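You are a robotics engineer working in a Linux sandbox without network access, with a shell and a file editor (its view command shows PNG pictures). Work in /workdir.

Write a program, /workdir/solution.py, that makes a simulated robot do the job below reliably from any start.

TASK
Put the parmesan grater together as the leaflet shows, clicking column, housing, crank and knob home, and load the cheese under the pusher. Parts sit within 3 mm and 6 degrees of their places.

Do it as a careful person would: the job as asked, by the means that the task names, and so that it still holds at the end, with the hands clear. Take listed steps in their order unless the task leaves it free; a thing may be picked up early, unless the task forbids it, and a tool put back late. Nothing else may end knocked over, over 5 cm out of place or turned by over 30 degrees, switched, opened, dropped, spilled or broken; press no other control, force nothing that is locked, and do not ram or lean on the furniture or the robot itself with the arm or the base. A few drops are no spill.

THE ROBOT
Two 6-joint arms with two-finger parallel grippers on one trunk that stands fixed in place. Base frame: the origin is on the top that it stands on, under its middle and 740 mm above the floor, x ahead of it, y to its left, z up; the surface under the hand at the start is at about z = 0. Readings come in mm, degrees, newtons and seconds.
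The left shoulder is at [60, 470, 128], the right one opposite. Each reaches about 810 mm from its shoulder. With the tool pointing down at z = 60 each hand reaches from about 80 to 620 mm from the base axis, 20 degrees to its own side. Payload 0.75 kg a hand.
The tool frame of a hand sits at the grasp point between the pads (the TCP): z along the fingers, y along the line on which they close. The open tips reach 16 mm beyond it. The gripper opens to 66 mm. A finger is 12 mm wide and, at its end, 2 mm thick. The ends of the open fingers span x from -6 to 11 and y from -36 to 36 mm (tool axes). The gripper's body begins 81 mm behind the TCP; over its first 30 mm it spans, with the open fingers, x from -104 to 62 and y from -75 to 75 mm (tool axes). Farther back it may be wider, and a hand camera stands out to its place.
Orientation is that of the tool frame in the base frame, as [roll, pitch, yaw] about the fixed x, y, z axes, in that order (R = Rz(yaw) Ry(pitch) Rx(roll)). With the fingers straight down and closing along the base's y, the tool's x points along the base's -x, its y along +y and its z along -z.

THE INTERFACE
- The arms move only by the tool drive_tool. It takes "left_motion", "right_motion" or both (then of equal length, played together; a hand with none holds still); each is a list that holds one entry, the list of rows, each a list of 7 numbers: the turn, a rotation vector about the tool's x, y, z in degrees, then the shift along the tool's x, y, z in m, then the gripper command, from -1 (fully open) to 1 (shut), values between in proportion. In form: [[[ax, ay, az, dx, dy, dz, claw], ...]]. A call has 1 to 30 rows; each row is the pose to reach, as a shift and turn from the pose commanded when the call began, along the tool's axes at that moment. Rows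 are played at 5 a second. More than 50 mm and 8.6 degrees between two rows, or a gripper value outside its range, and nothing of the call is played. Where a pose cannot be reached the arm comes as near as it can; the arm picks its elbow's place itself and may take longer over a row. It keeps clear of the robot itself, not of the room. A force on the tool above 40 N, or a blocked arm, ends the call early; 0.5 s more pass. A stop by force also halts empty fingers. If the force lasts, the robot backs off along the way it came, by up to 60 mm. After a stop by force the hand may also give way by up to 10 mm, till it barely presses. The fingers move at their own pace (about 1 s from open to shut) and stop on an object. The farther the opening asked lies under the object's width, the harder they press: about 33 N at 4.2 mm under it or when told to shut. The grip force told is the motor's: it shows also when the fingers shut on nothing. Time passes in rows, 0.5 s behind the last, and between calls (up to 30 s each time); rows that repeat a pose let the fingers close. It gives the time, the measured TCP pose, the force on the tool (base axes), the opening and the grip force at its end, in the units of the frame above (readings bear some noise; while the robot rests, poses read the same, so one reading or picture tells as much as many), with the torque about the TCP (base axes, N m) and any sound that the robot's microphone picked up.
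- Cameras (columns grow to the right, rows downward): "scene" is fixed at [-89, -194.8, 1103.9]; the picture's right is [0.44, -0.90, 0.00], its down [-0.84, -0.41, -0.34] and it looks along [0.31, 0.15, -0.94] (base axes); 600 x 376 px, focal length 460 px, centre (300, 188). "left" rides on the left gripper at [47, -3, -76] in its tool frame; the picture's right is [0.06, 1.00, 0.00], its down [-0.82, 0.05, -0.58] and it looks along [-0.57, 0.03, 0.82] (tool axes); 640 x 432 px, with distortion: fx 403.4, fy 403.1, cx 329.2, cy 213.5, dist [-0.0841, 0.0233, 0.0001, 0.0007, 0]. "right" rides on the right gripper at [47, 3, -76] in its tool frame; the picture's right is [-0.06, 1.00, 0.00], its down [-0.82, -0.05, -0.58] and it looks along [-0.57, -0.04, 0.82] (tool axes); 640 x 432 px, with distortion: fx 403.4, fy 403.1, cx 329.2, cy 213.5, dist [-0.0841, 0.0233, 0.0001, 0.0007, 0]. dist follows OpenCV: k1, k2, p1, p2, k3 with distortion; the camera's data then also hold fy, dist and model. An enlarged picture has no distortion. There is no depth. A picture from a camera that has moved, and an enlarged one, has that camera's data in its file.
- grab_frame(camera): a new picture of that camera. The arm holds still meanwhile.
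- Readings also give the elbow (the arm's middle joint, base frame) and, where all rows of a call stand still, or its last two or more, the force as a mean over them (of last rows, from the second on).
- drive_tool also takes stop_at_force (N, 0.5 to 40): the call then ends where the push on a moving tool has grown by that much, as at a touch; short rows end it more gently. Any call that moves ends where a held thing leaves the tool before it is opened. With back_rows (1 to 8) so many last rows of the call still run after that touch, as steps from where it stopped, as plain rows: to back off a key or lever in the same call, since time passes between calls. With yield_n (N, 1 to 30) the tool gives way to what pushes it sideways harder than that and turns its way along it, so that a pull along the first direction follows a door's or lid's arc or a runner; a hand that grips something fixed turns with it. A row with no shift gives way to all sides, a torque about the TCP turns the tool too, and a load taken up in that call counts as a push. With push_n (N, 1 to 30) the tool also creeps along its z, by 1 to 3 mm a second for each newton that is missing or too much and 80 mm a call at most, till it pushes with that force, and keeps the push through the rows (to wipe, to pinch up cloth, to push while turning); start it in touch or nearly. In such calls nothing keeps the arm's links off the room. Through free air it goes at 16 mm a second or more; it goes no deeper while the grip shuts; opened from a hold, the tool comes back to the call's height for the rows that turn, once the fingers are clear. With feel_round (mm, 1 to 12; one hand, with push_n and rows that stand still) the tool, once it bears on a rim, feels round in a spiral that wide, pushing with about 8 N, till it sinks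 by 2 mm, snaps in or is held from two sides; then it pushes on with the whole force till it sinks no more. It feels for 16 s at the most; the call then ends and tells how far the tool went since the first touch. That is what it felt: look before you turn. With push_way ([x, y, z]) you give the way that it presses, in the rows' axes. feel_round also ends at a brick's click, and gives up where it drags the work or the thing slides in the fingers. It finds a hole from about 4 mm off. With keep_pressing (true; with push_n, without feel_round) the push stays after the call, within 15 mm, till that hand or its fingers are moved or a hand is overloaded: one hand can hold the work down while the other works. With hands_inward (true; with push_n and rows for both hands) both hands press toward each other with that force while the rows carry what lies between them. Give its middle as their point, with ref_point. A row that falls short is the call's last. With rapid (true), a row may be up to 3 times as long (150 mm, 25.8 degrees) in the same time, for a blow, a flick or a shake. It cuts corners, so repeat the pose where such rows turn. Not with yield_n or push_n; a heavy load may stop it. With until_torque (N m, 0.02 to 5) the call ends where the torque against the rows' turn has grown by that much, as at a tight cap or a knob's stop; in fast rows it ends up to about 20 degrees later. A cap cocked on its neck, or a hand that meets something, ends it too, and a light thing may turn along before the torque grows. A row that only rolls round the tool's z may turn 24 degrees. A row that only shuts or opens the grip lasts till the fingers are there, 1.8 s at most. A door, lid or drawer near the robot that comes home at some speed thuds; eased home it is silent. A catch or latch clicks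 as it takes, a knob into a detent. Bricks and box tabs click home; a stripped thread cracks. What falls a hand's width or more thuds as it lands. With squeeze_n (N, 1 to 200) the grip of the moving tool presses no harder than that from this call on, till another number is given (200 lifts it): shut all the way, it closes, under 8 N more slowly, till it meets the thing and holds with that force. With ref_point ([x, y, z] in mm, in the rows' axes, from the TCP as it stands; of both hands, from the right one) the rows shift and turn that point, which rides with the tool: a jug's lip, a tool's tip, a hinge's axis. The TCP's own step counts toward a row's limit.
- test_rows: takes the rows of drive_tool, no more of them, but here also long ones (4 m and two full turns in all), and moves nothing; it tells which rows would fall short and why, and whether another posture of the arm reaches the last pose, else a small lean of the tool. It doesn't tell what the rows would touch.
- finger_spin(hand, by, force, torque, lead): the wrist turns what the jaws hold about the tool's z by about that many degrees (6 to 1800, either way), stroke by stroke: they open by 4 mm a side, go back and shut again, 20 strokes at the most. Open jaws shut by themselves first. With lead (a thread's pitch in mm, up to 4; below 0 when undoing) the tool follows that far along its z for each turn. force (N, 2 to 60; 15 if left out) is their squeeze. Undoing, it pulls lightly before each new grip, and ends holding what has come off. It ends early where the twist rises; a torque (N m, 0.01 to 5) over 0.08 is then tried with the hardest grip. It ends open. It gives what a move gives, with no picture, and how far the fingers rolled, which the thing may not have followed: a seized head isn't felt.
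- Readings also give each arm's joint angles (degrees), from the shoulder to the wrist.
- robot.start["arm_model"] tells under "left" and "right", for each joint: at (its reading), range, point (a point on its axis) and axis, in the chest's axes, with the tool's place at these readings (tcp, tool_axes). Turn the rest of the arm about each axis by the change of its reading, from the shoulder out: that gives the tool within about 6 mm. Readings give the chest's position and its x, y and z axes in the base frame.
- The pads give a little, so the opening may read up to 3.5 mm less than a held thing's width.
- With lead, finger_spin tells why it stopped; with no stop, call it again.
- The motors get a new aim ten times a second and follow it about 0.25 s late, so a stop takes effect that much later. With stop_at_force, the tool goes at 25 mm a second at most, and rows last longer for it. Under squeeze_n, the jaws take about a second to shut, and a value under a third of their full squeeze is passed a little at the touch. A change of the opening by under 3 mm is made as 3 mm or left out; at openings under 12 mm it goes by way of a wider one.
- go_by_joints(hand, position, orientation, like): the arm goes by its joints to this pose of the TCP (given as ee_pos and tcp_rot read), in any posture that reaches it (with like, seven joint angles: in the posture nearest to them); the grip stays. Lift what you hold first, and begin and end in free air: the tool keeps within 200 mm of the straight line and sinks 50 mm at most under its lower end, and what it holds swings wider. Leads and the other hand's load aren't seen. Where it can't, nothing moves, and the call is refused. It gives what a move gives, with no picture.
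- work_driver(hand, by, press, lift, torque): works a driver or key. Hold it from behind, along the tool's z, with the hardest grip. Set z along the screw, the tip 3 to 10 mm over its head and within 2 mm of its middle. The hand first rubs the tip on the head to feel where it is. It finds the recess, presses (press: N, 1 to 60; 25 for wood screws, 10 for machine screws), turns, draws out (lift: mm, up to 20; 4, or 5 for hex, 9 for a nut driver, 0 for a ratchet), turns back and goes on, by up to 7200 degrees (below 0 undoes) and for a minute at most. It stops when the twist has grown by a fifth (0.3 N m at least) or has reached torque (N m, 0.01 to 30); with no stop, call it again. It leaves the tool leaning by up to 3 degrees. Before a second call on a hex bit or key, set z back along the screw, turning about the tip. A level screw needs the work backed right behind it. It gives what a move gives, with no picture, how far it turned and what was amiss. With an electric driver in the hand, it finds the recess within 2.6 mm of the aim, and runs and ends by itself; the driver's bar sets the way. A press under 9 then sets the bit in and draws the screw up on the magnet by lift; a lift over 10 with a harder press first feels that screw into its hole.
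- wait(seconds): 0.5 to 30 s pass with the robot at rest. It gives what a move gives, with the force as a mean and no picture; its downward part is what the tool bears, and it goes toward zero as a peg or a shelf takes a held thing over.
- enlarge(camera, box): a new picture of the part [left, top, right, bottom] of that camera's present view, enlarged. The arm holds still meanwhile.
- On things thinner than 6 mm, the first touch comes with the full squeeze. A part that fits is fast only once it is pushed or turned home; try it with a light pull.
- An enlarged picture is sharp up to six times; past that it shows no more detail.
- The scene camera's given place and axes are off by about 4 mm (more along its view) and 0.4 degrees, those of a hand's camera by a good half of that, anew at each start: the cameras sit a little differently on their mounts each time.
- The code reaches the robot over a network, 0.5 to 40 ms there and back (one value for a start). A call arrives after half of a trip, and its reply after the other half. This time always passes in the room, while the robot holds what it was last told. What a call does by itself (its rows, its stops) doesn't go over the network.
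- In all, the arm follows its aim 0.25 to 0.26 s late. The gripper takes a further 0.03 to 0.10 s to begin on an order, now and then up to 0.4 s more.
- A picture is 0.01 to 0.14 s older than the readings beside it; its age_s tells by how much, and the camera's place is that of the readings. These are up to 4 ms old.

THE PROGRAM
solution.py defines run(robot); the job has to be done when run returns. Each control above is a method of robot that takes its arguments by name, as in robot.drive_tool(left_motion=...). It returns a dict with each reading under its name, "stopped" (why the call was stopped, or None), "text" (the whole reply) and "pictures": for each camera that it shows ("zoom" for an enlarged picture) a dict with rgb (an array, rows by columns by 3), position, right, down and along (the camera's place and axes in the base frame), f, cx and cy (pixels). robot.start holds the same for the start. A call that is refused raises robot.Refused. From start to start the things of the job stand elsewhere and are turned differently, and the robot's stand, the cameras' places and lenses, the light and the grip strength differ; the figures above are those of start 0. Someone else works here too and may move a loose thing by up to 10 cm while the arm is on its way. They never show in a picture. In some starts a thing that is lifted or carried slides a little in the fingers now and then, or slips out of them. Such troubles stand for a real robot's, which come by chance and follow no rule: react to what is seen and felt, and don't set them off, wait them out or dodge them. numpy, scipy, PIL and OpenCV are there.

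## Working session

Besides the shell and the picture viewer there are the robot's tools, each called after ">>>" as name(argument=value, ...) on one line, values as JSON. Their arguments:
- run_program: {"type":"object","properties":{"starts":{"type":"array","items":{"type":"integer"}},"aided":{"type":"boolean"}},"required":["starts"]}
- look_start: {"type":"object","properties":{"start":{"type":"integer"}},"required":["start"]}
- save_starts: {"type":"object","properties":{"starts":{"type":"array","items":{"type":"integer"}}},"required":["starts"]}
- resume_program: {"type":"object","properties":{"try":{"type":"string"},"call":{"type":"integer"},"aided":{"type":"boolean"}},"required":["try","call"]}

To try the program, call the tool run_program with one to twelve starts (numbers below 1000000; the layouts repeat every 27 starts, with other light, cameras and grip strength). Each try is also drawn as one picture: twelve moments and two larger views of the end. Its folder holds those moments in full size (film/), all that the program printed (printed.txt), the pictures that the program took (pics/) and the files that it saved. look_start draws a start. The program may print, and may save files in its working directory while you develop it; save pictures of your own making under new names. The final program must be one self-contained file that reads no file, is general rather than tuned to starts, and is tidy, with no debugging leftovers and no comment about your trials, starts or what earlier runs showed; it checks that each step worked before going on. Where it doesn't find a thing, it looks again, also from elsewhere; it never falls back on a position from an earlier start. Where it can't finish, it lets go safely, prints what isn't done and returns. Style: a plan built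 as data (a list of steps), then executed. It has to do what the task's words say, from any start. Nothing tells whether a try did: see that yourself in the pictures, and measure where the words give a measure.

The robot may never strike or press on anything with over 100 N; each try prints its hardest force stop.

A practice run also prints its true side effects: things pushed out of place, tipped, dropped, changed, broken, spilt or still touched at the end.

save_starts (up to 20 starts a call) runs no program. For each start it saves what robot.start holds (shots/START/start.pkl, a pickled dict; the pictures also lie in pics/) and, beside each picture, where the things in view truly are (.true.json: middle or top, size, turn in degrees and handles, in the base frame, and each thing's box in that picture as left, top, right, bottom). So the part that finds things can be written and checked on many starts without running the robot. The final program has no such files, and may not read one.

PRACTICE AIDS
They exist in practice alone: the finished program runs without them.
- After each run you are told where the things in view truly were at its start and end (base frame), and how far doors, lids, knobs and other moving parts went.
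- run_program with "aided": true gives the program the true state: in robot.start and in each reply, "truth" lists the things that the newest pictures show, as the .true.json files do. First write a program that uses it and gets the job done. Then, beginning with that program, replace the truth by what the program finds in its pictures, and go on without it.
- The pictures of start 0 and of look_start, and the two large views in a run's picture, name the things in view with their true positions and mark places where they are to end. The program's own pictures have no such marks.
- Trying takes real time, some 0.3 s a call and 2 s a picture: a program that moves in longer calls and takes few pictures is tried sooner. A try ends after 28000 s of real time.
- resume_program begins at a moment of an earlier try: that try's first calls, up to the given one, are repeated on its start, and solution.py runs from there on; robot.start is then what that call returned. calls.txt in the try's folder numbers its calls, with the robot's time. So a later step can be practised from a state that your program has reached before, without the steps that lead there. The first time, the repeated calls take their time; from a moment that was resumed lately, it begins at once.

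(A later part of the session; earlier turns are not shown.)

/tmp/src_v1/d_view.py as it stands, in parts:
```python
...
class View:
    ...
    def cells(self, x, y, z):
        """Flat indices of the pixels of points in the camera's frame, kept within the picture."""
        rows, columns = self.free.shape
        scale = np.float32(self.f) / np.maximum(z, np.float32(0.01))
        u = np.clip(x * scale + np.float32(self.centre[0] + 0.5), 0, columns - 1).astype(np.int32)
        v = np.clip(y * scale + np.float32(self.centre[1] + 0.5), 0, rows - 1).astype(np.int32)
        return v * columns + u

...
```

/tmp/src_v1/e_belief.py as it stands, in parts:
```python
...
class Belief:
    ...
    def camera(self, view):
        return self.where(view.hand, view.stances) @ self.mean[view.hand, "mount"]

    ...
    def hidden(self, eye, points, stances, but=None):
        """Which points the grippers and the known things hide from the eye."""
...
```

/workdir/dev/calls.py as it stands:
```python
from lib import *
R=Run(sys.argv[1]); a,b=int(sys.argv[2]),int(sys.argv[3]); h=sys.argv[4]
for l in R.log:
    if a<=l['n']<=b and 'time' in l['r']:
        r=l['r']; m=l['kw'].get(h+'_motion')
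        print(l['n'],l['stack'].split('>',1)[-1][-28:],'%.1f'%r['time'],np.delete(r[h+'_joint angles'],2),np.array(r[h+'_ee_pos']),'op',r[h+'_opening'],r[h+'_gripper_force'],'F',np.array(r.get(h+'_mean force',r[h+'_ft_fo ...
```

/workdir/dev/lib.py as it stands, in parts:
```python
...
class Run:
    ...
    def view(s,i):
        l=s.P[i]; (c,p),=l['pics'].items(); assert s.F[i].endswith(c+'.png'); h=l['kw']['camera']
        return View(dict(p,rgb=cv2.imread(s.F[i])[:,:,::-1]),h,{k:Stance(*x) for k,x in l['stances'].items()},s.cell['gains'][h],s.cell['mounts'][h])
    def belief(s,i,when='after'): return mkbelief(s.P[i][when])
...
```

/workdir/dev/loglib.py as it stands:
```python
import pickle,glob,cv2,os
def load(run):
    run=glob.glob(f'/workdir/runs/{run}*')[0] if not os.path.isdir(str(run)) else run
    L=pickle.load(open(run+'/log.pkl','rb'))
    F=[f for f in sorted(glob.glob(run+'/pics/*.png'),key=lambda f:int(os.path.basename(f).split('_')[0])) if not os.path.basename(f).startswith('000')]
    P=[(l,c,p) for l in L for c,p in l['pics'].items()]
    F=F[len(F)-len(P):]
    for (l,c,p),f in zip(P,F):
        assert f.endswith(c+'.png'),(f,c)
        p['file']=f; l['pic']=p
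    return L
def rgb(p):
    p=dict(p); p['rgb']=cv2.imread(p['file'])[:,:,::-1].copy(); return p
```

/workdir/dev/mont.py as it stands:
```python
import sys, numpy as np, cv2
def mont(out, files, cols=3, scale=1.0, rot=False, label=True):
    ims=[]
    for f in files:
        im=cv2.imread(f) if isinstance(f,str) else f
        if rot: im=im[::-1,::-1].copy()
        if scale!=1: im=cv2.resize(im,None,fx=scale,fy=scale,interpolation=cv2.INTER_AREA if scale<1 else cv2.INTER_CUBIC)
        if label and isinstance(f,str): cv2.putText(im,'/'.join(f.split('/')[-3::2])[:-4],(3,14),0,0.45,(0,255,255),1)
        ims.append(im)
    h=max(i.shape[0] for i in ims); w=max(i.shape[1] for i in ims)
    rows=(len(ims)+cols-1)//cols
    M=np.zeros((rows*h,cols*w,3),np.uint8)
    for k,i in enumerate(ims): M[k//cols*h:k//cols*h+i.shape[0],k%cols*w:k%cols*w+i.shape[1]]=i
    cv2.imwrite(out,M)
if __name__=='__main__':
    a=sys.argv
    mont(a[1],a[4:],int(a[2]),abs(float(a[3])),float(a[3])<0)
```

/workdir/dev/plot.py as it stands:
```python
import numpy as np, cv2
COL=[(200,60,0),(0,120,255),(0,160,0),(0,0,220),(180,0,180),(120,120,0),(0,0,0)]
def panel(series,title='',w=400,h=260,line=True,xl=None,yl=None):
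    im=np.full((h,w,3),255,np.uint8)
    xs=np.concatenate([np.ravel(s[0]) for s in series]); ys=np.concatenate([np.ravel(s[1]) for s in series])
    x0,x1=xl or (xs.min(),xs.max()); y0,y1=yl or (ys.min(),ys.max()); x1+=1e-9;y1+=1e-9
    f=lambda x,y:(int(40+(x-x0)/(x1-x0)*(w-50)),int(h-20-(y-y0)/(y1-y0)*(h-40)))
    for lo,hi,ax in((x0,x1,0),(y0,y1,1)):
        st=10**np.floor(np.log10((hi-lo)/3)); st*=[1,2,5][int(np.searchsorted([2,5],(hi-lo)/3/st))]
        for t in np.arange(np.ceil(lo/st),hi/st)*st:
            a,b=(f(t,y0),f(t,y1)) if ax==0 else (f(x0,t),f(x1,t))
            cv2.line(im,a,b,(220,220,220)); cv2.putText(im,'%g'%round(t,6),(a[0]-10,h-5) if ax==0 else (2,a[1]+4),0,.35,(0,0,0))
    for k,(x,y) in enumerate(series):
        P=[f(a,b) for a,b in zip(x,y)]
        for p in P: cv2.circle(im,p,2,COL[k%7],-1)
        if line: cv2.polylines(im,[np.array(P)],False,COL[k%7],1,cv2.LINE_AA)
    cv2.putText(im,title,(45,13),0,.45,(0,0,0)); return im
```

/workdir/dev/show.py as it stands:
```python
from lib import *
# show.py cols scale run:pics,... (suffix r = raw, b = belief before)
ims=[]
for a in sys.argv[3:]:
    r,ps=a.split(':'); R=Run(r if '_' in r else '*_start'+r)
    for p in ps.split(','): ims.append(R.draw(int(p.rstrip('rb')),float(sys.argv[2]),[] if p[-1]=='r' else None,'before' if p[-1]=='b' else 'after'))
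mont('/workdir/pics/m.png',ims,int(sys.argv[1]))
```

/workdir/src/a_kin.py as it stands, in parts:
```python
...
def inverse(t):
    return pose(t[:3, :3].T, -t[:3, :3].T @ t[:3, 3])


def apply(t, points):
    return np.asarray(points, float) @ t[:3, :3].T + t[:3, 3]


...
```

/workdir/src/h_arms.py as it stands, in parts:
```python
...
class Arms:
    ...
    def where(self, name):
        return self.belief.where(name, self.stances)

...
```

>>> run_program(starts=[2,12,8], aided=true)

```text
start 2: the program ran to its end; ended at 1090 s after 697 calls; force stops 0; side effects: none; picture: runs/015_start2/film.png
truly, at the start (base frame, mm): grater base middle [324.0, -12.0, 19.0], turned -90.0 degrees; cheese bowl middle [387.0, 224.0, 35.0], turned -92.0 degrees; grating drum middle [224.0, 252.0, 46.0], turned -74.0 degrees; grater hopper middle [447.0, -329.0, 28.0], turned -15.0 degrees; parmesan chunk middle [415.0, 305.0, 28.0], turned 65.0 degrees; cheese pusher middle [315.0, -306.0, 45.0], turned 174.0 degrees; grater column middle [136.0, -344.0, 41.0], turned 4.0 degrees; grater housing middle [371.0, -203.0, 71.0], turned -99.0 degrees; grater crank middle [217.0, -286.0, 26.0], turned -15.0 degrees; grater knob middle [437.0, -200.0, 29.0], turned -72.0 degrees; small parts board middle [316.0, 252.0, 13.0], turned -92.0 degrees; leaflet middle [600.0, -51.0, 133.0], turned -94.0 degrees; wide parts board middle [320.0, -283.0, 12.0], turned -87.0 degrees; roasting pan middle [550.0, 375.0, 12.0], turned -90.0 degrees
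truly, at the end (base frame, mm): grater base middle [326.0, -14.0, 19.0], turned -90.0 degrees; cheese bowl middle [325.0, 31.0, 41.0], turned -118.0 degrees; grating drum middle [326.0, -52.0, 132.0], turned 0.0 degrees; grater hopper middle [326.0, -56.0, 206.0], turned -89.0 degrees; parmesan chunk middle [326.0, -55.0, 171.0], turned 90.0 degrees; cheese pusher middle [315.0, -306.0, 45.0], turned 174.0 degrees; grater column middle [326.0, -56.0, 59.0], turned 91.0 degrees; grater housing middle [326.0, -56.0, 143.0], turned -90.0 degrees; grater crank middle [328.0, -104.0, 103.0], turned -2.0 degrees; grater knob middle [330.0, -116.0, 70.0], turned -180.0 degrees; wide parts board middle [320.0, -283.0, 12.0], turned -87.0 degrees; small parts board middle [316.0, 252.0, 13.0], turned -92.0 degrees; orange t-shirt middle [282.0, 536.0, 32.0], its own corners (two of the hem, then the upper outer ends) [[361.0, 540.0, 1.0], [289.0, 532.0, 1.0], [233.0, 634.0, 1.0], [337.0, 459.0, 1.0]], the middle of its top edge [198.0, 559.0, 5.0], 20% lying open; roasting pan middle [550.0, 375.0, 12.0], turned -90.0 degrees; red napkin middle [298.0, -618.0, 20.0], its own corners [[263.0, -562.0, 1.0], [216.0, -631.0, 3.0], [271.0, -699.0, 16.0], [410.0, -534.0, 24.0]], 24% lying open
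cheese: the cheese does not sit in its place
cheese: the cheese is not to be found
cheese: the cheese is not to be found
cheese: the cheese is not to be found
cheese: the cheese is not to be found
cheese: the cheese is not to be found
cheese: the cheese is not to be found
Not done: cheese, pusher

start 12: the program ran to its end; ended at 1161 s after 735 calls; force stops 0; side effects: none; picture: runs/015_start12/film.png
truly, at the start (base frame, mm): grater base middle [355.0, -45.0, 19.0], turned -93.0 degrees; cheese bowl middle [378.0, 246.0, 35.0], turned -91.0 degrees; grating drum middle [215.0, 271.0, 46.0], turned -75.0 degrees; grater hopper middle [407.0, -383.0, 28.0], turned -54.0 degrees; parmesan chunk middle [296.0, 291.0, 28.0], turned -107.0 degrees; cheese pusher middle [259.0, -291.0, 45.0], turned 170.0 degrees; grater column middle [189.0, -294.0, 53.0], turned 171.0 degrees; grater housing middle [448.0, -244.0, 71.0], turned 115.0 degrees; grater crank middle [222.0, -373.0, 26.0], turned 38.0 degrees; grater knob middle [245.0, -200.0, 29.0], turned 22.0 degrees; wide parts board middle [320.0, -290.0, 12.0], turned -90.0 degrees; small parts board middle [307.0, 272.0, 13.0], turned -91.0 degrees; leaflet middle [610.0, -25.0, 133.0], turned -90.0 degrees; roasting pan middle [550.0, 375.0, 12.0], turned -90.0 degrees
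truly, at the end (base frame, mm): grater base middle [357.0, -46.0, 19.0], turned -93.0 degrees; cheese bowl middle [360.0, -1.0, 41.0], turned -123.0 degrees; grating drum middle [355.0, -84.0, 132.0], turned -3.0 degrees; grater hopper middle [354.0, -88.0, 206.0], turned -93.0 degrees; parmesan chunk middle [356.0, -89.0, 171.0], turned 177.0 degrees; cheese pusher middle [259.0, -291.0, 45.0], turned 170.0 degrees; grater column middle [355.0, -88.0, 59.0], turned 86.0 degrees; grater housing middle [355.0, -88.0, 143.0], turned -94.0 degrees; grater crank middle [349.0, -136.0, 103.0], turned 176.0 degrees; grater knob middle [346.0, -148.0, 70.0], turned -3.0 degrees; wide parts board middle [320.0, -290.0, 12.0], turned -90.0 degrees; small parts board middle [307.0, 272.0, 13.0], turned -91.0 degrees; orange t-shirt middle [282.0, 536.0, 32.0], its own corners (two of the hem, then the upper outer ends) [[361.0, 540.0, 1.0], [289.0, 532.0, 1.0], [233.0, 634.0, 1.0], [337.0, 459.0, 1.0]], the middle of its top edge [198.0, 559.0, 5.0], 20% lying open; roasting pan middle [550.0, 375.0, 12.0], turned -90.0 degrees; red napkin middle [297.0, -618.0, 20.0], its own corners [[263.0, -562.0, 1.0], [216.0, -631.0, 3.0], [271.0, -699.0, 16.0], [409.0, -534.0, 24.0]], 24% lying open
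crank: the crank is no longer where it was
cheese: the cheese does not sit in its place
cheese: the cheese is not to be found
cheese: the cheese is not to be found
cheese: the cheese is not to be found
cheese: the cheese is not to be found
cheese: the cheese is not to be found
cheese: the cheese is not to be found
Not done: cheese, pusher

start 8: the program ran to its end; ended at 1233 s after 778 calls; force stops 0; side effects: none; picture: runs/015_start8/film.png
truly, at the start (base frame, mm): grater base middle [347.0, -14.0, 19.0], turned -100.0 degrees; cheese bowl middle [357.0, 238.0, 35.0], turned -97.0 degrees; grating drum middle [197.0, 278.0, 46.0], turned -80.0 degrees; grater hopper middle [392.0, -307.0, 28.0], turned 81.0 degrees; parmesan chunk middle [266.0, 218.0, 28.0], turned 77.0 degrees; cheese pusher middle [313.0, -205.0, 45.0], turned 139.0 degrees; grater column middle [154.0, -369.0, 41.0], turned 121.0 degrees; grater housing middle [428.0, -198.0, 71.0], turned 60.0 degrees; grater crank middle [133.0, -265.0, 14.0], turned 123.0 degrees; grater knob middle [277.0, -335.0, 29.0], turned -176.0 degrees; red napkin middle [297.0, -618.0, 20.0], its own corners [[263.0, -562.0, 1.0], [216.0, -631.0, 3.0], [271.0, -699.0, 16.0], [409.0, -534.0, 24.0]], 24% lying open; wide parts board middle [320.0, -290.0, 12.0], turned -90.0 degrees; table caddy middle [547.0, -613.0, 13.0], turned -90.0 degrees; small parts board middle [289.0, 272.0, 13.0], turned -97.0 degrees; leaflet middle [599.0, -17.0, 133.0], turned -88.0 degrees
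truly, at the end (base frame, mm): grater base middle [348.0, -15.0, 19.0], turned -100.0 degrees; cheese bowl middle [357.0, 30.0, 41.0], turned -128.0 degrees; grating drum middle [342.0, -53.0, 132.0], turned -10.0 degrees; grater hopper middle [341.0, -56.0, 206.0], turned 80.0 degrees; parmesan chunk middle [340.0, -54.0, 171.0], turned -9.0 degrees; cheese pusher middle [303.0, -222.0, 31.0], turned 145.0 degrees; grater column middle [341.0, -56.0, 59.0], turned -100.0 degrees; grater housing middle [341.0, -56.0, 143.0], turned -100.0 degrees; grater crank middle [334.0, -104.0, 103.0], turned -11.0 degrees; grater knob middle [333.0, -117.0, 70.0], turned -10.0 degrees; wide parts board middle [320.0, -290.0, 12.0], turned -90.0 degrees; small parts board middle [289.0, 271.0, 13.0], turned -97.0 degrees; orange t-shirt middle [282.0, 536.0, 32.0], its own corners (two of the hem, then the upper outer ends) [[361.0, 540.0, 1.0], [289.0, 532.0, 1.0], [233.0, 634.0, 1.0], [337.0, 459.0, 1.0]], the middle of its top edge [198.0, 559.0, 5.0], 20% lying open; roasting pan middle [550.0, 375.0, 12.0], turned -90.0 degrees; red napkin middle [297.0, -618.0, 20.0], its own corners [[263.0, -562.0, 1.0], [216.0, -631.0, 3.0], [271.0, -699.0, 16.0], [409.0, -534.0, 24.0]], 24% lying open
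knob: the knob is not to be seen in the fingers
cheese: the cheese does not sit in its place
cheese: the cheese is not to be found
cheese: the cheese is not to be found
cheese: the cheese is not to be found
cheese: the cheese is not to be found
cheese: the cheese is not to be found
cheese: the cheese is not to be found
Not done: cheese, pusher
```

```bash
cd /workdir; grep -E "STEP|MISHAP|TEXT|hold |grip |fit |inserted|sits|cpu" runs/015_start8/trace.txt | cut -c1-170 | head -70; awk '/STEP crank/,/STEP hopper/' runs/015_start2/trace.txt | grep -E "feed|inserted|TEXT|sits" | cut -c1-200
```

```text
49 p21 73s STEP bowl
53 p23 110s hold bowl left 1.91 [ 0.18  0.08 -0.98]
60 p26 121s grip bowl left opening 4.8 3 [ 51.   7. 117. -15.  53.  -8.]
62 p27 123s fit bowl 0.31 pad [ 30.56 -31.43  36.05] z [-0.17  0.13 -0.98] y [-0.69  0.7   0.21]
78 p31 140s inserted bowl [1.82 1.52 0.57] 0.69 False
83 p33 144s sits bowl 1.59 0.51 0.39
83 p33 144s sits bowl 1.59 0.51 0.39
83 p33 144s STEP column
93 p35 162s hold column right 2.06 [-0.42 -0.28 -0.86]
100 p38 171s grip column right opening 29.2 30 [ 39.  -6. 138.   3.  82.   5.]
102 p39 173s fit column 0.45 pad [ 0.45  0.15 54.6 ] z [-0.   -0.51 -0.86] y [-1.  0.  0.]
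131 p43 208s TEXT heard: snap
132 p43 210s inserted column [0.92 1.03 0.49] 0.63 True
137 p45 216s sits column 0.18 0.79 0.38
137 p45 216s STEP housing
147 p49 240s hold housing right 1.0 [-0.22  0.13 -0.97]
155 p52 251s grip housing right opening 40.7 41 [  30.   28.   71.   12.   92. -121.]
157 p53 253s fit housing 0.15 pad [  0.2    0.87 100.37] z [-0.    0.26 -0.97] y [-1.   -0.01 -0.  ]
185 p57 288s TEXT heard: snap
186 p57 291s inserted housing [0.45 0.34 0.32] 0.95 True
191 p59 295s sits housing 0.43 0.35 0.25
191 p59 295s STEP drum
202 p61 309s hold drum left 3.44 [-0.21 -0.23 -0.95]
213 p64 327s grip drum left opening 52.9 52 [ 29. -16. 145.  20.  57. -78.]
215 p65 329s fit drum 0.64 pad [ 0.29 -0.32 96.29] z [-0.93 -0.25 -0.26] y [-0.26  0.97  0.  ]
245 p69 360s inserted drum [ 0.9  -0.45  0.21] -0.22 False
250 p71 365s sits drum 1.32 0.28 0.99
250 p71 365s sits drum 1.32 0.28 0.99
250 p71 365s STEP crank
261 p73 384s hold crank right 4.29 [-0.15  0.21 -0.97]
268 p76 392s grip crank right opening 24.4 26 [ 46. -14. 151.  21.  46.  86.]
270 p77 394s fit crank 2.31 pad [ 0.43  0.25 13.9 ] z [ 0.26  0.   -0.97] y [ 0.01 -1.    0.  ]
287 p82 428s grip drum left opening 52.5 52 [ 47.  23.  86.  46.  50. -77.]
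310 p84 451s TEXT heard: snap
311 p84 453s inserted crank [1.09 0.3  0.09] 0.49 True
319 p86 463s sits crank 1.56 2.43 2.18
319 p86 463s STEP knob
327 p88 480s hold knob None inf 
327 p88 480s regrip knob right 10.01 [ 310. -325.   12.] up [-0. -0.  1.]
334 p91 497s grip knob right opening 22.9 24 [ 31.  -4. 134.  -2.  55.  34.]
352 p94 522s hold knob right 8.91 [-0.26  0.82 -0.51]
360 p97 540s grip knob right opening 21.8 23 [  -6.   19.  134.   58.   76. -153.]
362 p98 542s fit knob 5.13 pad [ 0.74  0.33 11.61] z [ 0.62  0.6  -0.51] y [-0.7   0.71 -0.01]
366 p99 557s MISHAP the knob is not to be seen in the fingers check_grip assemble>fit><genexpr>>insert>watch>check_grip
389 p102 604s hold knob right 2.41 [-0.64  0.27 -0.71]
398 p105 621s grip knob right opening 22.9 24 [ 14.  23. 109.  24.  91.  27.]
400 p106 623s fit knob 1.04 pad [ 0.38  1.42 23.1 ] z [ 0.36  0.61 -0.71] y [ 0.86 -0.51 -0.01]
414 p111 648s grip drum left opening 52.9 52 [ 46.  24.  85.  47.  51. -77.]
439 p113 673s TEXT heard: snap
440 p113 676s inserted knob [ 2.08 -1.54  0.58] 0.94 True
448 p115 685s sits knob 0.17 1.33 0.6
448 p115 685s STEP hopper
454 p117 698s hold hopper right 1.78 [ 0.04  0.25 -0.97]
462 p120 712s grip hopper right opening 57.0 60 [ 19.   9. 117.  17.  51. 106.]
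464 p121 713s fit hopper 0.41 pad [ 0.81  0.21 28.15] z [ 0.26 -0.01 -0.97] y [-0. -1.  0.]
487 p125 740s inserted hopper [1.34 1.91 0.6 ] -1.33 False
492 p127 744s sits hopper 0.22 1.96 0.16
492 p127 744s sits hopper 0.22 1.96 0.16
492 p127 744s STEP cheese
498 p129 760s hold cheese left 5.97 [ 0.16  0.67 -0.72]
505 p132 772s grip cheese left opening 30.3 31 [ 65.  26. 101. -25.  90. 151.]
507 p133 773s fit cheese 8.05 pad [-3.21  1.07 27.87] z [-0.7   0.01 -0.71] y [-0.01 -1.   -0.01]
529 p137 800s inserted cheese [ 0.65 40.56  0.21] -1.26 False
542 p141 824s MISHAP the cheese does not sit in its place verify assemble>verify
592 p164 908s MISHAP the cheese is not to be found locate assemble>fetch>locate
629 p181 970s MISHAP the cheese is not to be found locate assemble>fetch>locate
666 p198 1035s MISHAP the cheese is not to be found locate assemble>fetch>locate
703 p215 1104s MISHAP the cheese is not to be found locate assemble>fetch>locate
740 p232 1158s MISHAP the cheese is not to be found locate assemble>fetch>locate
777 p249 1226s MISHAP the cheese is not to be found locate assemble>fetch>locate
269 p83 410s feed right 9.87 F 0.0 [-0.09 -0.43  0.26  0.2 ] [] 0.1 0.0 []
270 p83 411s feed right 7.27 F 0.0 [-0.65  0.25  0.21  0.32] [] 0.0 0.0 []
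271 p83 412s feed right 3.38 F 0.0 [-0.65  0.28 -0.12  0.29] [] 0.0 0.0 []
272 p83 413s feed right 0.36 F 0.0 [-0.51  0.54 -0.3  -0.13] [] 0.0 0.0 []
273 p83 414s feed right 12.68 F 0.0 [-1.25 -0.44 -0.27 -0.01] [] -0.1 0.0 []
274 p83 415s feed right 12.3 F 3.0 [-1.81 -0.64 -0.29  0.27] [ -9.09 -15.44   0.6 ] -0.4 0.0 [-2.89  7.68  2.87]
275 p83 416s feed right 11.9 F 6.0 [-1.69 -0.53 -0.26  0.24] [ -8.03 -15.56  -1.34] -0.51 0.0 [-2.38  7.51  2.55]
276 p83 418s feed right 11.7 F 9.0 [-1.58 -0.63 -0.25  0.23] [ -7.4  -17.02  -0.22] -0.7 0.0 [0.97 5.26 4.15]
277 p83 419s feed right 11.4 F 12.0 [-1.28 -0.7  -0.23  0.23] [ -9.81 -21.17  -0.88] -1.4 0.0 [-3.78 11.2   3.15]
278 p83 420s feed right 11.2 F 15.0 [-1.27 -0.91 -0.24  0.22] [ -9.89 -23.36   0.31] -1.6 3.0 [-2.27 14.07  4.27]
279 p83 422s feed right 11.11 F 18.0 [-1.2  -1.14 -0.3   0.27] [ -7.44 -24.03  -0.78] -1.6 6.0 [-4.53 18.22  1.58]
280 p83 423s feed right 10.81 F 21.0 [-1.51 -1.01 -0.25  0.28] [-10.13 -27.59  -0.03] -1.6 9.0 [-4.66 21.6   2.91]
281 p83 423s TEXT heard: snap
281 p83 424s feed right 10.01 F 24.0 [-1.28 -0.8  -0.22  0.24] [ -7.6  -28.35  -0.3 ] -0.45 12.0 [-2.74 20.91  2.39]
282 p83 426s inserted crank [ 1.45 -0.09  0.49] 0.36 True
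290 p85 435s sits crank 1.66 2.25 2.2
340 p104 523s feed left 2.58 F 0.0 [ 0.57  0.15  0.11 -0.38] []
341 p104 524s feed left 2.17 F 0.0 [-0.09  0.35  0.44 -0.13] []
342 p104 526s feed left 2.07 F 3.0 [-0.1   0.24  0.44 -0.13] [-8.56 17.48  2.19]
353 p106 535s feed right 13.24 F 0.0 [ 0.29  0.33  0.36 -0.01] [] 0.1 0.0 []
354 p106 536s feed right 11.74 F 0.0 [ 0.12  0.13  0.23 -0.07] [] 0.1 0.0 []
355 p106 537s feed right 11.64 F 0.0 [-0.14  0.02  0.21  0.02] [] 0.1 0.0 []
356 p106 538s feed right 6.02 F 3.0 [ 0.71  0.36  0.25 -0.1 ] [-5.78 -4.6   0.66] 0.19 0.0 [-4.4  12.58  2.76]
357 p106 539s feed right 1.51 F 1.5 [ 0.09  0.98  0.28 -0.12] [-5.61 -4.75  0.9 ] 0.29 0.0 [-4.32 11.49  4.15]
358 p106 540s feed right 0.32 F 0.0 [ 0.21  0.28  0.33 -0.18] [] 0.29 0.0 []
359 p106 541s feed right 13.34 F 0.0 [-0.01  0.42  0.39  0.05] [] 0.1 0.0 []
360 p106 542s feed right 13.04 F 3.0 [-0.16  0.23  0.27  0.12] [ -7.29 -11.21   3.85] 0.1 0.0 [-5.13 13.27  3.79]
361 p106 544s feed right 12.85 F 6.0 [-0.21  0.02  0.09  0.2 ] [ -8.84 -13.52   2.1 ] -0.0 0.0 [-4.57 14.    4.03]
362 p106 545s feed right 12.35 F 9.0 [-0.44  0.13  0.14  0.24] [ -8.56 -16.34   3.33] 0.09 0.0 [-6.67 16.36  4.76]
363 p106 546s feed right 11.95 F 12.0 [-0.49  0.22  0.3   0.15] [ -7.54 -16.75   4.22] 0.09 0.0 [-6.75 17.6   4.35]
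364 p106 548s feed right 11.14 F 15.0 [-0.85  0.19  0.11  0.11] [ -7.8  -19.24   2.8 ] 0.09 0.0 [-6.64 18.65  4.34]
365 p106 548s TEXT heard: snap
365 p106 549s feed right 10.02 F 18.0 [-0.82  0.26 -0.04  0.05] [ -5.79 -17.74   0.48] 0.38 0.0 [-4.68 16.83  4.37]
366 p106 550s inserted knob [0.94 0.12 0.08] 0.32 True
374 p108 560s sits knob 0.31 0.84 0.13
```

View /workdir/runs/015_start8/film.png

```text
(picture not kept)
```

```bash
cd /workdir; grep -E "^5(2[89]|[34][0-9]) " runs/015_start8/trace.txt | grep -v feed| cut -c1-130; grep -B4 -A3 MISHAP runs/015_start12/trace.txt | head -24 | cut -c1-150; rm -f pics/m.png; python dev/show.py 3 0.8 015_start8:138,139,140,141,98,99
```

```text
529 p137 800s inserted cheese [ 0.65 40.56  0.21] -1.26 False
536 p138 817s track p138 left base True [0.78 0.32 0.96] [7.92 3.66 0.45]
536 p138 817s track p138 left hopper True [0.87 0.95 0.95] [-0.26 -0.76  0.59]
536 p138 817s track p138 left bowl True [0.75 0.7  0.99] [-0.79 -0.29  0.69]
536 p138 817s track p138 left base True [0.76 0.32 0.96] [7.92 3.94 0.45]
536 p138 817s track p138 left housing True [0.8  0.39 0.88] [ 0.01 -0.87  0.4 ]
536 p138 817s track p138 left crank True [0.63 0.25 0.65] [ 0.98 -0.53 -0.13]
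536 p138 817s track p138 left drum True [0.88 0.16 0.97] [0.08 0.48 0.06]
536 p138 817s track p138 left knob True [0.76 0.43 0.99] [ 1.38 -0.41 -0.2 ]
536 p138 817s track p138 left column False [0.16 0.09 0.8 ] [ 0.2  -0.76  0.44]
536 p138 817s track p138 left cheese False [0.09 0.42 0.15] [ 1.58 -3.34 -2.55]
538 p139 819s track p139 left base True [0.93 0.22 0.98] [7.97 3.93 0.45]
538 p139 819s track p139 left hopper True [0.89 0.89 0.87] [-0.27 -0.59  0.56]
538 p139 819s track p139 left bowl True [0.76 0.64 0.98] [-0.79 -0.28  0.68]
538 p139 819s track p139 left base True [0.93 0.22 0.98] [7.88 3.89 0.45]
538 p139 819s track p139 left housing True [0.7  0.41 0.87] [ 0.03 -0.89  0.37]
538 p139 819s track p139 left drum True [0.77 0.4  0.98] [-0.14  0.35 -0.05]
538 p139 819s track p139 left cheese False [0.06 0.21 0.13] [ 1.57 -3.34 -2.55]
540 p140 822s track p140 left base True [0.96 0.18 0.89] [7.87 3.87 0.45]
540 p140 822s track p140 left hopper True [0.84 0.95 0.96] [-0.31 -0.54  0.55]
540 p140 822s track p140 left drum True [0.72 0.57 0.98] [-0.12  0.22  0.14]
540 p140 822s track p140 left bowl True [0.74 0.57 0.99] [-0.76 -0.28  0.68]
540 p140 822s track p140 left housing True [0.78 0.41 0.8 ] [ 0.05 -0.91  0.38]
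540 p140 822s track p140 left base True [0.94 0.18 0.88] [7.89 3.82 0.45]
540 p140 822s track p140 left cheese False [0.47 0.41 0.14] [ 1.6  -3.35 -2.55]
542 p141 824s track p141 left hopper True [0.9  1.   0.99] [-0.34 -0.5   0.54]
542 p141 824s track p141 left bowl True [0.77 0.61 0.98] [-0.76 -0.29  0.67]
542 p141 824s track p141 left housing False [0.42 0.44 0.85] [ 0.06 -0.91  0.39]
542 p141 824s track p141 left drum True [0.9  0.16 0.97] [-0.14  0.19  0.16]
542 p141 824s track p141 left crank True [0.62 0.18 0.66] [ 0.96 -0.46 -0.11]
542 p141 824s track p141 left knob True [0.96 0.2  0.91] [ 1.29 -0.29 -0.17]
542 p141 824s track p141 left cheese False [0.4  1.   0.07] [ 1.59 -3.34 -2.55]
542 p141 824s MISHAP the cheese does not sit in its place verify assemble>verify
545 p142 835s track p142 left base True [0.77 0.4  0.98] [7.86 3.79 0.45]
548 p143 843s track p143 left base True [0.65 0.31 0.99] [7.94 3.71 0.45]
250 p74 375s track p74 right pusher True [0.91 0.72 0.99] [ 1.34 -1.82 -0.65]
251 p74 375s hold crank right 6.55 [ 0.2   0.15 -0.97]
254 p75 384s track p75 right crank False [0.11 1.   0.57] [-17.38 -26.21  -1.94]
254 p75 384s track p75 right crank False [0.11 1.   0.57] [-17.38 -26.21  -1.94]
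254 p75 384s MISHAP the crank is no longer where it was confirm assemble>fetch>take>grip>confirm
258 p76 393s track p76 left base True [0.79 0.47 0.98] [6.01 1.93 0.47]
263 p78 404s find crank 0.63 [77, 78] [ 249. -351.   24.] up [-0.   -0.01  1.  ] [ 2.21 -1.94 -2.03]
263 p78 404s track p77 right pusher True [0.76 0.74 0.9 ] [ 1.6  -1.2  -0.73]
--
497 p138 748s track p138 right drum True [0.92 0.16 0.96] [0.39 0.42 0.55]
497 p138 748s track p138 right crank True [0.47 0.21 0.77] [0.86 0.44 0.21]
497 p138 748s track p138 right knob True [0.71 0.25 0.94] [0.79 0.1  0.15]
497 p138 748s track p138 right cheese False [0.5  1.   0.04] [-1.19  2.04  1.54]
497 p138 748s MISHAP the cheese does not sit in its place verify assemble>verify
500 p139 757s track p139 left base True [0.49 0.45 0.94] [6.11 2.19 0.4 ]
502 p140 759s track p140 left base True [0.75 0.44 0.94] [6.11 2.14 0.41]
505 p141 765s track p141 left base True [0.7  0.16 0.97] [6.02 2.08 0.42]
--
538 p157 816s track p157 right base True [0.91 0.26 0.98] [6.02 1.9  0.43]
540 p158 819s track p158 right base True [0.6  0.37 0.99] [5.98 1.92 0.43]
544 p160 828s track p160 right base True [0.57 0.23 0.95] [6.05 2.   0.45]
546 p161 832s find cheese 0.0 [154, 155, 156, 157, 158, 159, 160, 161]
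546 p161 832s MISHAP the cheese is not to be found locate assemble>fetch>locate
549 p162 841s track p162 left base True [0.64 0.45 0.93] [6.04 1.99 0.45]
```

View /workdir/pics/m.png

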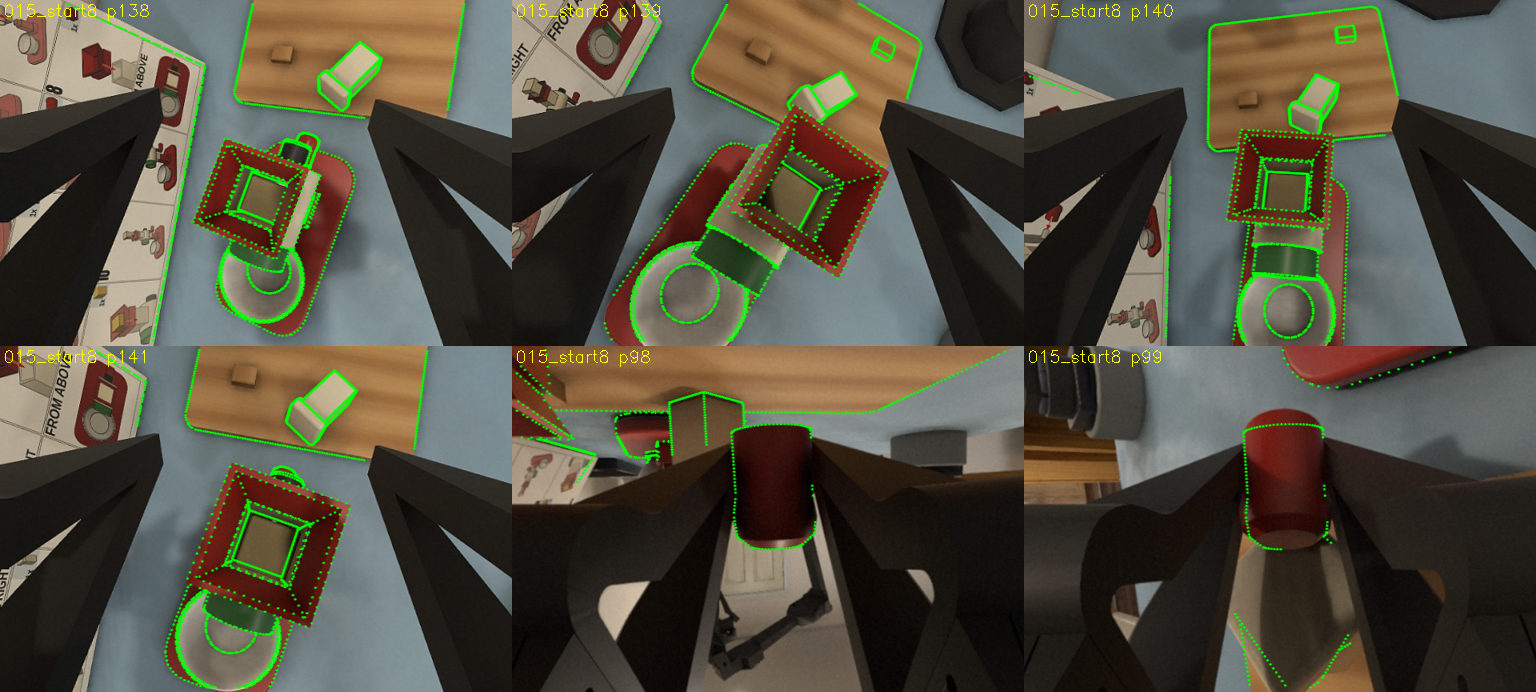

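```bash
cd /workdir/dev; cat > b.py <<'E'
from lib import *
for st in (2,8,12):
    R=Run(f'015_start{st}')
    for i in range(len(R.P)):
        B=R.belief(i)
        if B.holder.get('drum')!='base': continue
        v=R.view(i); cam=B.camera(v); H=B.where('housing',v.stances)
        pts=apply(H,[(x,y,102) for x in range(-12,13,3) for y in range(-12,13,3)])
        hid=B.hidden(cam[:3,3],pts,v.stances,'cheese'); c=v.cells(*apply(inverse(cam),pts).T); ok=~hid&(v.free.ravel()[c]>0)
        if ok.sum()>25:
            px=(cv2.GaussianBlur(v.image*v.gains,(0,0),1)+4).reshape(-1,3)[c[ok]]; r=np.log(px[:,0]/px[:,1]); b=np.log(px[:,2]/px[:,1])
            print(st,i,v.hand,R.P[i]['stack'][-40:],B.holder.get('cheese','-'),ok.sum(),'red',np.percentile(r,[10,50,90]),'blue',np.percentile(b,[10,50,90]),'light',np.percentile(px.max(1),[10,50,90]).round())
E
timeout 500 python b.py | awk '{k=$1" "$5; if(n[k]++<6)print}'; grep -E "pusher" ../runs/015_start8/trace.txt | cut -c1-130 | head -20
```

```text
2 70 right persist>assemble>verify>snap None 36 red [0.1  0.11 0.12] blue [-0.25 -0.22 -0.2 ] light [60. 69. 85.]
2 78 left persist>assemble>fit>insert>watch>snap None 29 red [0.1  0.11 0.12] blue [-0.23 -0.22 -0.21] light [62. 67. 77.]
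2 115 right ssemble>fit>insert>watch>check_grip>snap None 81 red [0.1  0.11 0.14] blue [-0.26 -0.2  -0.18] light [35. 52. 66.]
2 117 right ssemble>fit>insert>watch>check_grip>snap None 81 red [0.1  0.12 0.16] blue [-0.25 -0.21 -0.17] light [34. 47. 63.]
2 119 right persist>assemble>verify>snap None 81 red [0.1  0.11 0.13] blue [-0.24 -0.2  -0.18] light [38. 58. 70.]
2 127 left ssemble>fit>insert>watch>check_grip>snap left 81 red [0.14 0.14 0.15] blue [-0.42 -0.41 -0.39] light [190. 195. 200.]
2 129 left ssemble>fit>insert>watch>check_grip>snap left 81 red [0.14 0.15 0.15] blue [-0.42 -0.41 -0.39] light [179. 183. 187.]
2 131 left ist>assemble>verify>look_round>look>snap base 81 red [0.16 0.17 0.18] blue [-0.38 -0.37 -0.35] light [113. 134. 137.]
2 132 left ist>assemble>verify>look_round>look>snap base 81 red [0.16 0.17 0.26] blue [-0.47 -0.4  -0.38] light [ 73. 120. 123.]
2 133 left ist>assemble>verify>look_round>look>snap base 81 red [0.17 0.17 0.19] blue [-0.4  -0.39 -0.36] light [122. 123. 125.]
2 134 left ist>assemble>verify>look_round>look>snap base 81 red [0.16 0.17 0.18] blue [-0.39 -0.37 -0.35] light [123. 125. 132.]
2 141 left ist>assemble>fetch>locate>scan>look>snap - 54 red [0.17 0.18 0.73] blue [-0.42 -0.4  -0.3 ] light [120. 128. 144.]
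2 154 right ist>assemble>fetch>locate>scan>look>snap - 34 red [0.16 0.16 0.18] blue [-0.44 -0.38 -0.37] light [ 86. 126. 132.]
2 191 right ist>assemble>fetch>locate>scan>look>snap - 36 red [0.16 0.17 0.18] blue [-0.4  -0.38 -0.37] light [115. 118. 121.]
2 202 right ist>assemble>fetch>locate>scan>look>snap - 45 red [0.17 0.17 0.19] blue [-0.4  -0.39 -0.38] light [120. 122. 126.]
2 203 right ist>assemble>fetch>locate>scan>look>snap - 35 red [0.17 0.17 0.21] blue [-0.39 -0.38 -0.36] light [129. 132. 136.]
2 205 right ist>assemble>fetch>locate>scan>look>snap - 80 red [0.16 0.17 0.18] blue [-0.38 -0.37 -0.35] light [120. 129. 138.]
8 71 right persist>assemble>verify>snap None 28 red [0.1  0.14 0.18] blue [-0.34 -0.3  -0.21] light [24. 28. 50.]
8 122 right ssemble>fit>insert>watch>check_grip>snap None 81 red [0.08 0.11 0.14] blue [-0.27 -0.19 -0.13] light [36. 57. 86.]
8 124 right ssemble>fit>insert>watch>check_grip>snap None 81 red [0.08 0.11 0.16] blue [-0.27 -0.19 -0.13] light [33. 58. 87.]
8 126 right persist>assemble>verify>snap None 81 red [0.05 0.09 0.13] blue [-0.23 -0.14 -0.05] light [ 38.  73. 189.]
8 138 left ist>assemble>verify>look_round>look>snap base 81 red [0.16 0.17 0.18] blue [-0.41 -0.4  -0.38] light [ 99. 113. 124.]
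8 139 left ist>assemble>verify>look_round>look>snap base 81 red [0.16 0.17 0.2 ] blue [-0.48 -0.39 -0.37] light [ 63. 108. 116.]
8 140 left ist>assemble>verify>look_round>look>snap base 81 red [0.17 0.18 0.19] blue [-0.42 -0.4  -0.39] light [ 92.  97. 102.]
8 141 left ist>assemble>verify>look_round>look>snap base 81 red [0.16 0.17 0.18] blue [-0.41 -0.39 -0.37] light [ 89. 107. 110.]
8 144 left etch>locate>inspect>look_round>look>snap - 81 red [0.16 0.19 0.26] blue [-0.59 -0.44 -0.4 ] light [ 38.  67. 100.]
8 145 left etch>locate>inspect>look_round>look>snap - 49 red [0.17 0.18 0.19] blue [-0.42 -0.41 -0.38] light [100. 108. 115.]
8 148 left ist>assemble>fetch>locate>scan>look>snap - 40 red [0.17 0.18 0.18] blue [-0.43 -0.42 -0.38] light [110. 117. 119.]
12 72 right persist>assemble>verify>snap None 42 red [0.1  0.11 0.13] blue [-0.27 -0.21 -0.19] light [64. 72. 77.]
12 84 left persist>assemble>fit>insert>watch>snap None 45 red [0.11 0.11 0.13] blue [-0.24 -0.21 -0.2 ] light [68. 73. 82.]
12 113 right ssemble>fit>insert>watch>check_grip>snap None 81 red [0.08 0.11 0.13] blue [-0.22 -0.19 -0.09] light [ 46.  71. 129.]
12 115 right ssemble>fit>insert>watch>check_grip>snap None 81 red [0.07 0.11 0.13] blue [-0.22 -0.17 -0.08] light [ 50.  78. 158.]
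12 117 right persist>assemble>verify>snap None 81 red [0.   0.08 0.11] blue [-0.21 -0.11 -0.03] light [ 53.  93. 232.]
12 131 right ssemble>fit>insert>watch>check_grip>snap right 42 red [0.07 0.1  0.12] blue [-0.22 -0.18 -0.12] light [32. 39. 64.]
12 133 right ssemble>fit>insert>watch>check_grip>snap right 54 red [0.08 0.11 0.21] blue [-0.44 -0.2  -0.13] light [ 36.  43. 141.]
12 135 right ist>assemble>verify>look_round>look>snap base 81 red [0.16 0.2  0.29] blue [-0.58 -0.43 -0.37] light [40. 68. 84.]
12 136 right ist>assemble>verify>look_round>look>snap base 81 red [0.16 0.19 0.23] blue [-0.49 -0.44 -0.39] light [ 57.  72. 110.]
12 137 right ist>assemble>verify>look_round>look>snap base 81 red [0.15 0.17 0.24] blue [-0.5  -0.39 -0.37] light [ 61. 137. 148.]
12 138 right ist>assemble>verify>look_round>look>snap base 81 red [0.16 0.21 0.31] blue [-0.55 -0.45 -0.38] light [47. 71. 94.]
12 145 left ist>assemble>fetch>locate>scan>look>snap - 54 red [0.16 0.18 0.26] blue [-0.44 -0.42 -0.39] light [130. 137. 148.]
12 157 right ist>assemble>fetch>locate>scan>look>snap - 63 red [0.16 0.17 0.18] blue [-0.4  -0.38 -0.37] light [121. 132. 139.]
12 167 left ist>assemble>fetch>locate>scan>look>snap - 39 red [0.17 0.19 1.08] blue [-0.43 -0.39 -0.2 ] light [131. 136. 163.]
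12 174 right ist>assemble>fetch>locate>scan>look>snap - 63 red [0.16 0.17 0.19] blue [-0.42 -0.41 -0.38] light [132. 138. 149.]
12 193 right ist>assemble>fetch>locate>scan>look>snap - 63 red [0.15 0.24 0.33] blue [-0.59 -0.45 -0.35] light [ 42.  60. 124.]
12 225 right ist>assemble>fetch>locate>scan>look>snap - 62 red [0.16 0.17 0.18] blue [-0.4  -0.39 -0.37] light [131. 141. 151.]
49 p21 73s find pusher 0.78 [10, 11, 12, 13, 14, 15, 16, 17, 18, 19, 20, 21] [ 322. -203.   45.] up [0. 0. 1.] [ 2.25 -1.8  -0.73]
147 p49 240s track p46 right pusher True [0.8  0.84 0.75] [ 1.97 -1.   -0.79]
147 p49 240s track p47 right pusher True [0.72 1.   0.85] [ 1.94 -1.05 -0.9 ]
389 p102 604s track p101 right pusher False [0.08 0.69 0.83] [12.83 16.16 13.12]
389 p102 604s find pusher 0.58 [101, 102] [ 312. -218.   31.] up [-0.   -1.    0.07] [ 2.95  0.16 -0.16]
```

```bash
cd /workdir; rm -f pics/m.png; python dev/show.py 4 0.6 015_start8:87,88,89,92,93,94,95,96,97,98,100,101; python dev/calls.py 015_start8 352 384 right | cut -c1-170
```

```text
353 ake>grip>travel>follow>drive 531.5 [ -2.4   8.4 121.3  41.1  86.8 -85.9] [ 311.1 -349.2  101.8] op 35.9 0.1 F [1.4 0.7 2.9] (30, array([ -41.4,   32.4, -154.2,  -93. 
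354 ake>grip>travel>follow>drive 535.0 [ -11.1   16.8  127.5   49.3   83.1 -148.9] [ 312.  -366.1   59.5] op 35.9 0.0 F [2.3 0.4 3.5] (15, array([  3.8, -13. , -47. ,  32
356 fetch>take>grip>settle>drive 536.6 [  -8.6   17.7  130.4   52.9   79.5 -150.5] [ 306.1 -348.5   47.4] op 35.9 0.1 F [ 1.  -0.9  3. ] (4, array([ 1.1, -0.4,  0.5,  0.1
358 fetch>take>grip>settle>drive 538.0 [  -5.5   18.5  133.2   57.7   75.9 -152.7] [ 300.8 -328.9   37.8] op 35.9 0.0 F [ 1.9 -2.2  3.3] (4, array([ 1.8, -0.4,  0.3, -0. 
360 tch>take>grip>set_jaws>drive 539.7 [  -5.5   18.5  133.6   58.1   75.6 -153.1] [ 299.9 -328.1   36.8] op 21.8 31.5 F [ 2.31 -1.33  2.19] (3, array([0., 0., 0., 0., 0.
361 etch>lift>slide>follow>drive 541.6 [  -5.5   11.1  133.6   56.7   79.5 -146.8] [ 297.5 -327.9   74.4] op 21.8 32.3 F [-1.8  1.1 -4.4] (6, array([  0.6,   0.9,  -0.8, 
363 mble>fit>travel>follow>drive 548.9 [ 15.8  15.1 109.4  51.2  87.   42.2] [ 326.6 -233.3  123.5] op 21.8 31.9 F [-7.9 -3.1 -0.2] (30, array([  5.2,  26.5, 159.4, -81.1
364 mble>fit>travel>follow>drive 553.2 [ 25.2  24.6 102.5  50.5  83.  114.3] [ 322.3 -177.6   80.2] op 21.5 32.3 F [1.4 1.2 2. ] (19, array([  5.1,  -5.2,  69.2, -20.6,  
365 _to_view>travel>follow>drive 556.7 [ 25.1  24.7 102.7  50.3  83.  114.2] [ 321.6 -178.8   78.1] op 21.5 31.7 F [0.9 0.6 3.5] 
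367 clear_hands>relax>drive 558.2 [ 25.1  24.7 102.7  50.3  83.1 114.2] [ 321.3 -179.    78.2] op 21.5 31.6 F [-3.3 -1.3 -0.5] (4, array([-0.2,  0.1, -0.6,  3.8, -4.1, -1
368 put_down>travel>follow>drive 565.2 [  3.4   8.5 121.9  53.3  85.7 -63.2] [ 316.1 -294.9  121.5] op 21.5 32.0 F [ 8.2  0.3 -0.8] (30, array([ -25.3,   -2.6, -161.3,  -
369 put_down>travel>follow>drive 569.5 [  -5.3   11.3  132.6   56.2   80.  -145.6] [ 300.2 -327.9   75.4] op 21.5 31.6 F [ 1.7 -0.9  3.2] (19, array([  4.2,  -6.8, -65.7,
370 >put_down>slide>follow>drive 570.5 [  -5.4   14.   133.    56.7   78.5 -148.2] [ 299.8 -328.6   60.9] op 21.5 31.7 F [2.1 1.1 2.9] (2, array([ 0.4, -0.1,  0.1, 13.5, 
371 ar_hands>put_down>feed>drive 571.4 [  -5.4   14.8  133.2   57.    77.8 -149.1] [ 299.7 -328.1   56.6] op 21.5 31.7 F [0.4 0.7 3. ] (2, array([ 0. , -0. , -0. ,  4. , 
372 ar_hands>put_down>feed>drive 572.4 [  -5.5   15.6  133.2   57.3   77.2 -150. ] [ 300.8 -328.2   52.1] op 21.5 32.4 F [ 2.9 -0.1  2.9] (2, array([ 0.2, -0. , -0.1,  4.
373 ar_hands>put_down>feed>drive 573.3 [  -5.5   16.3  133.5   57.7   76.8 -150.8] [ 300.1 -327.8   48.2] op 21.5 31.9 F [ 2.5 -0.4  2.8] (2, array([ 0.1, -0.1,  0. ,  3.
374 ar_hands>put_down>feed>drive 574.2 [  -5.7   17.1  133.8   57.9   76.2 -152.1] [ 299.4 -328.7   43.4] op 21.5 31.3 F [2.4 0.4 2.5] (2, array([-0. , -0. , -0.1,  3.6, 
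375 ar_hands>put_down>feed>drive 575.2 [  -5.7   17.9  133.8   58.5   76.  -152.6] [ 300.4 -327.9   40.8] op 21.5 31.5 F [-3.9 -2.1  8.1] (2, array([-0.3,  0.1, -0.7,  2.
376 ar_hands>put_down>feed>drive 576.1 [  -5.7   18.2  133.8   58.9   76.  -153.1] [ 300.9 -327.1   40.2] op 21.5 32.5 F [-2.8 -2.6 11.5] (2, array([-0.1,  0.1, -0. ,  2.
377 ar_hands>put_down>feed>drive 577.5 [  -5.5   18.6  133.6   59.1   76.1 -153.4] [ 301.4 -326.4   39. ] op 21.5 31.9 F [-4.69 -1.34 14.1 ] (4, array([-0.1,  0.2,  0.1, 
378 >put_down>let_go>relax>drive 578.8 [  -5.5   18.6  133.6   59.1   76.1 -153.4] [ 301.5 -326.2   39.1] op 21.5 32.3 F [-1.   0.1  2. ] (4, array([ 0.9, -1.2,  0. , -6.
379 t_down>let_go>set_jaws>drive 580.1 [  -5.5   18.6  133.6   59.1   76.1 -153.4] [ 301.5 -326.2   39.2] op 35.5 0.1 F [-0.52  0.29  0.09] (3, array([ 0. ,  0. ,  0. ,  
380 wn>let_go>slide>follow>drive 582.1 [ -12.6   16.   130.6   52.7   82.1 -150.5] [ 308.5 -364.3   60.7] op 35.5 0.0 F [-1.7  2.  -5.2] (7, array([  0.3,   0.6,  -0.3,  
381 nds>park>travel>follow>drive 585.3 [ -12.6   16.   130.5   52.6   82.2 -150.5] [ 309.2 -364.4   60.8] op 35.5 0.0 F [-1.1  0.3 -3.9] 
382 nds>park>travel>follow>drive 591.1 [ 24.8 -15.3  90.    0.   99.9  -0.4] [ 320.3 -350.   313.2] op 35.5 0.1 F [5.2 1.4 5.3] (25, array([  46.7,   47.6,   69.2, -230.6
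383 _to_view>travel>follow>drive 593.7 [ 24.8 -15.3  90.    0.  100.   -0.4] [ 319.7 -350.1  313.1] op 35.5 0.1 F [2.  0.2 0.9] 
```

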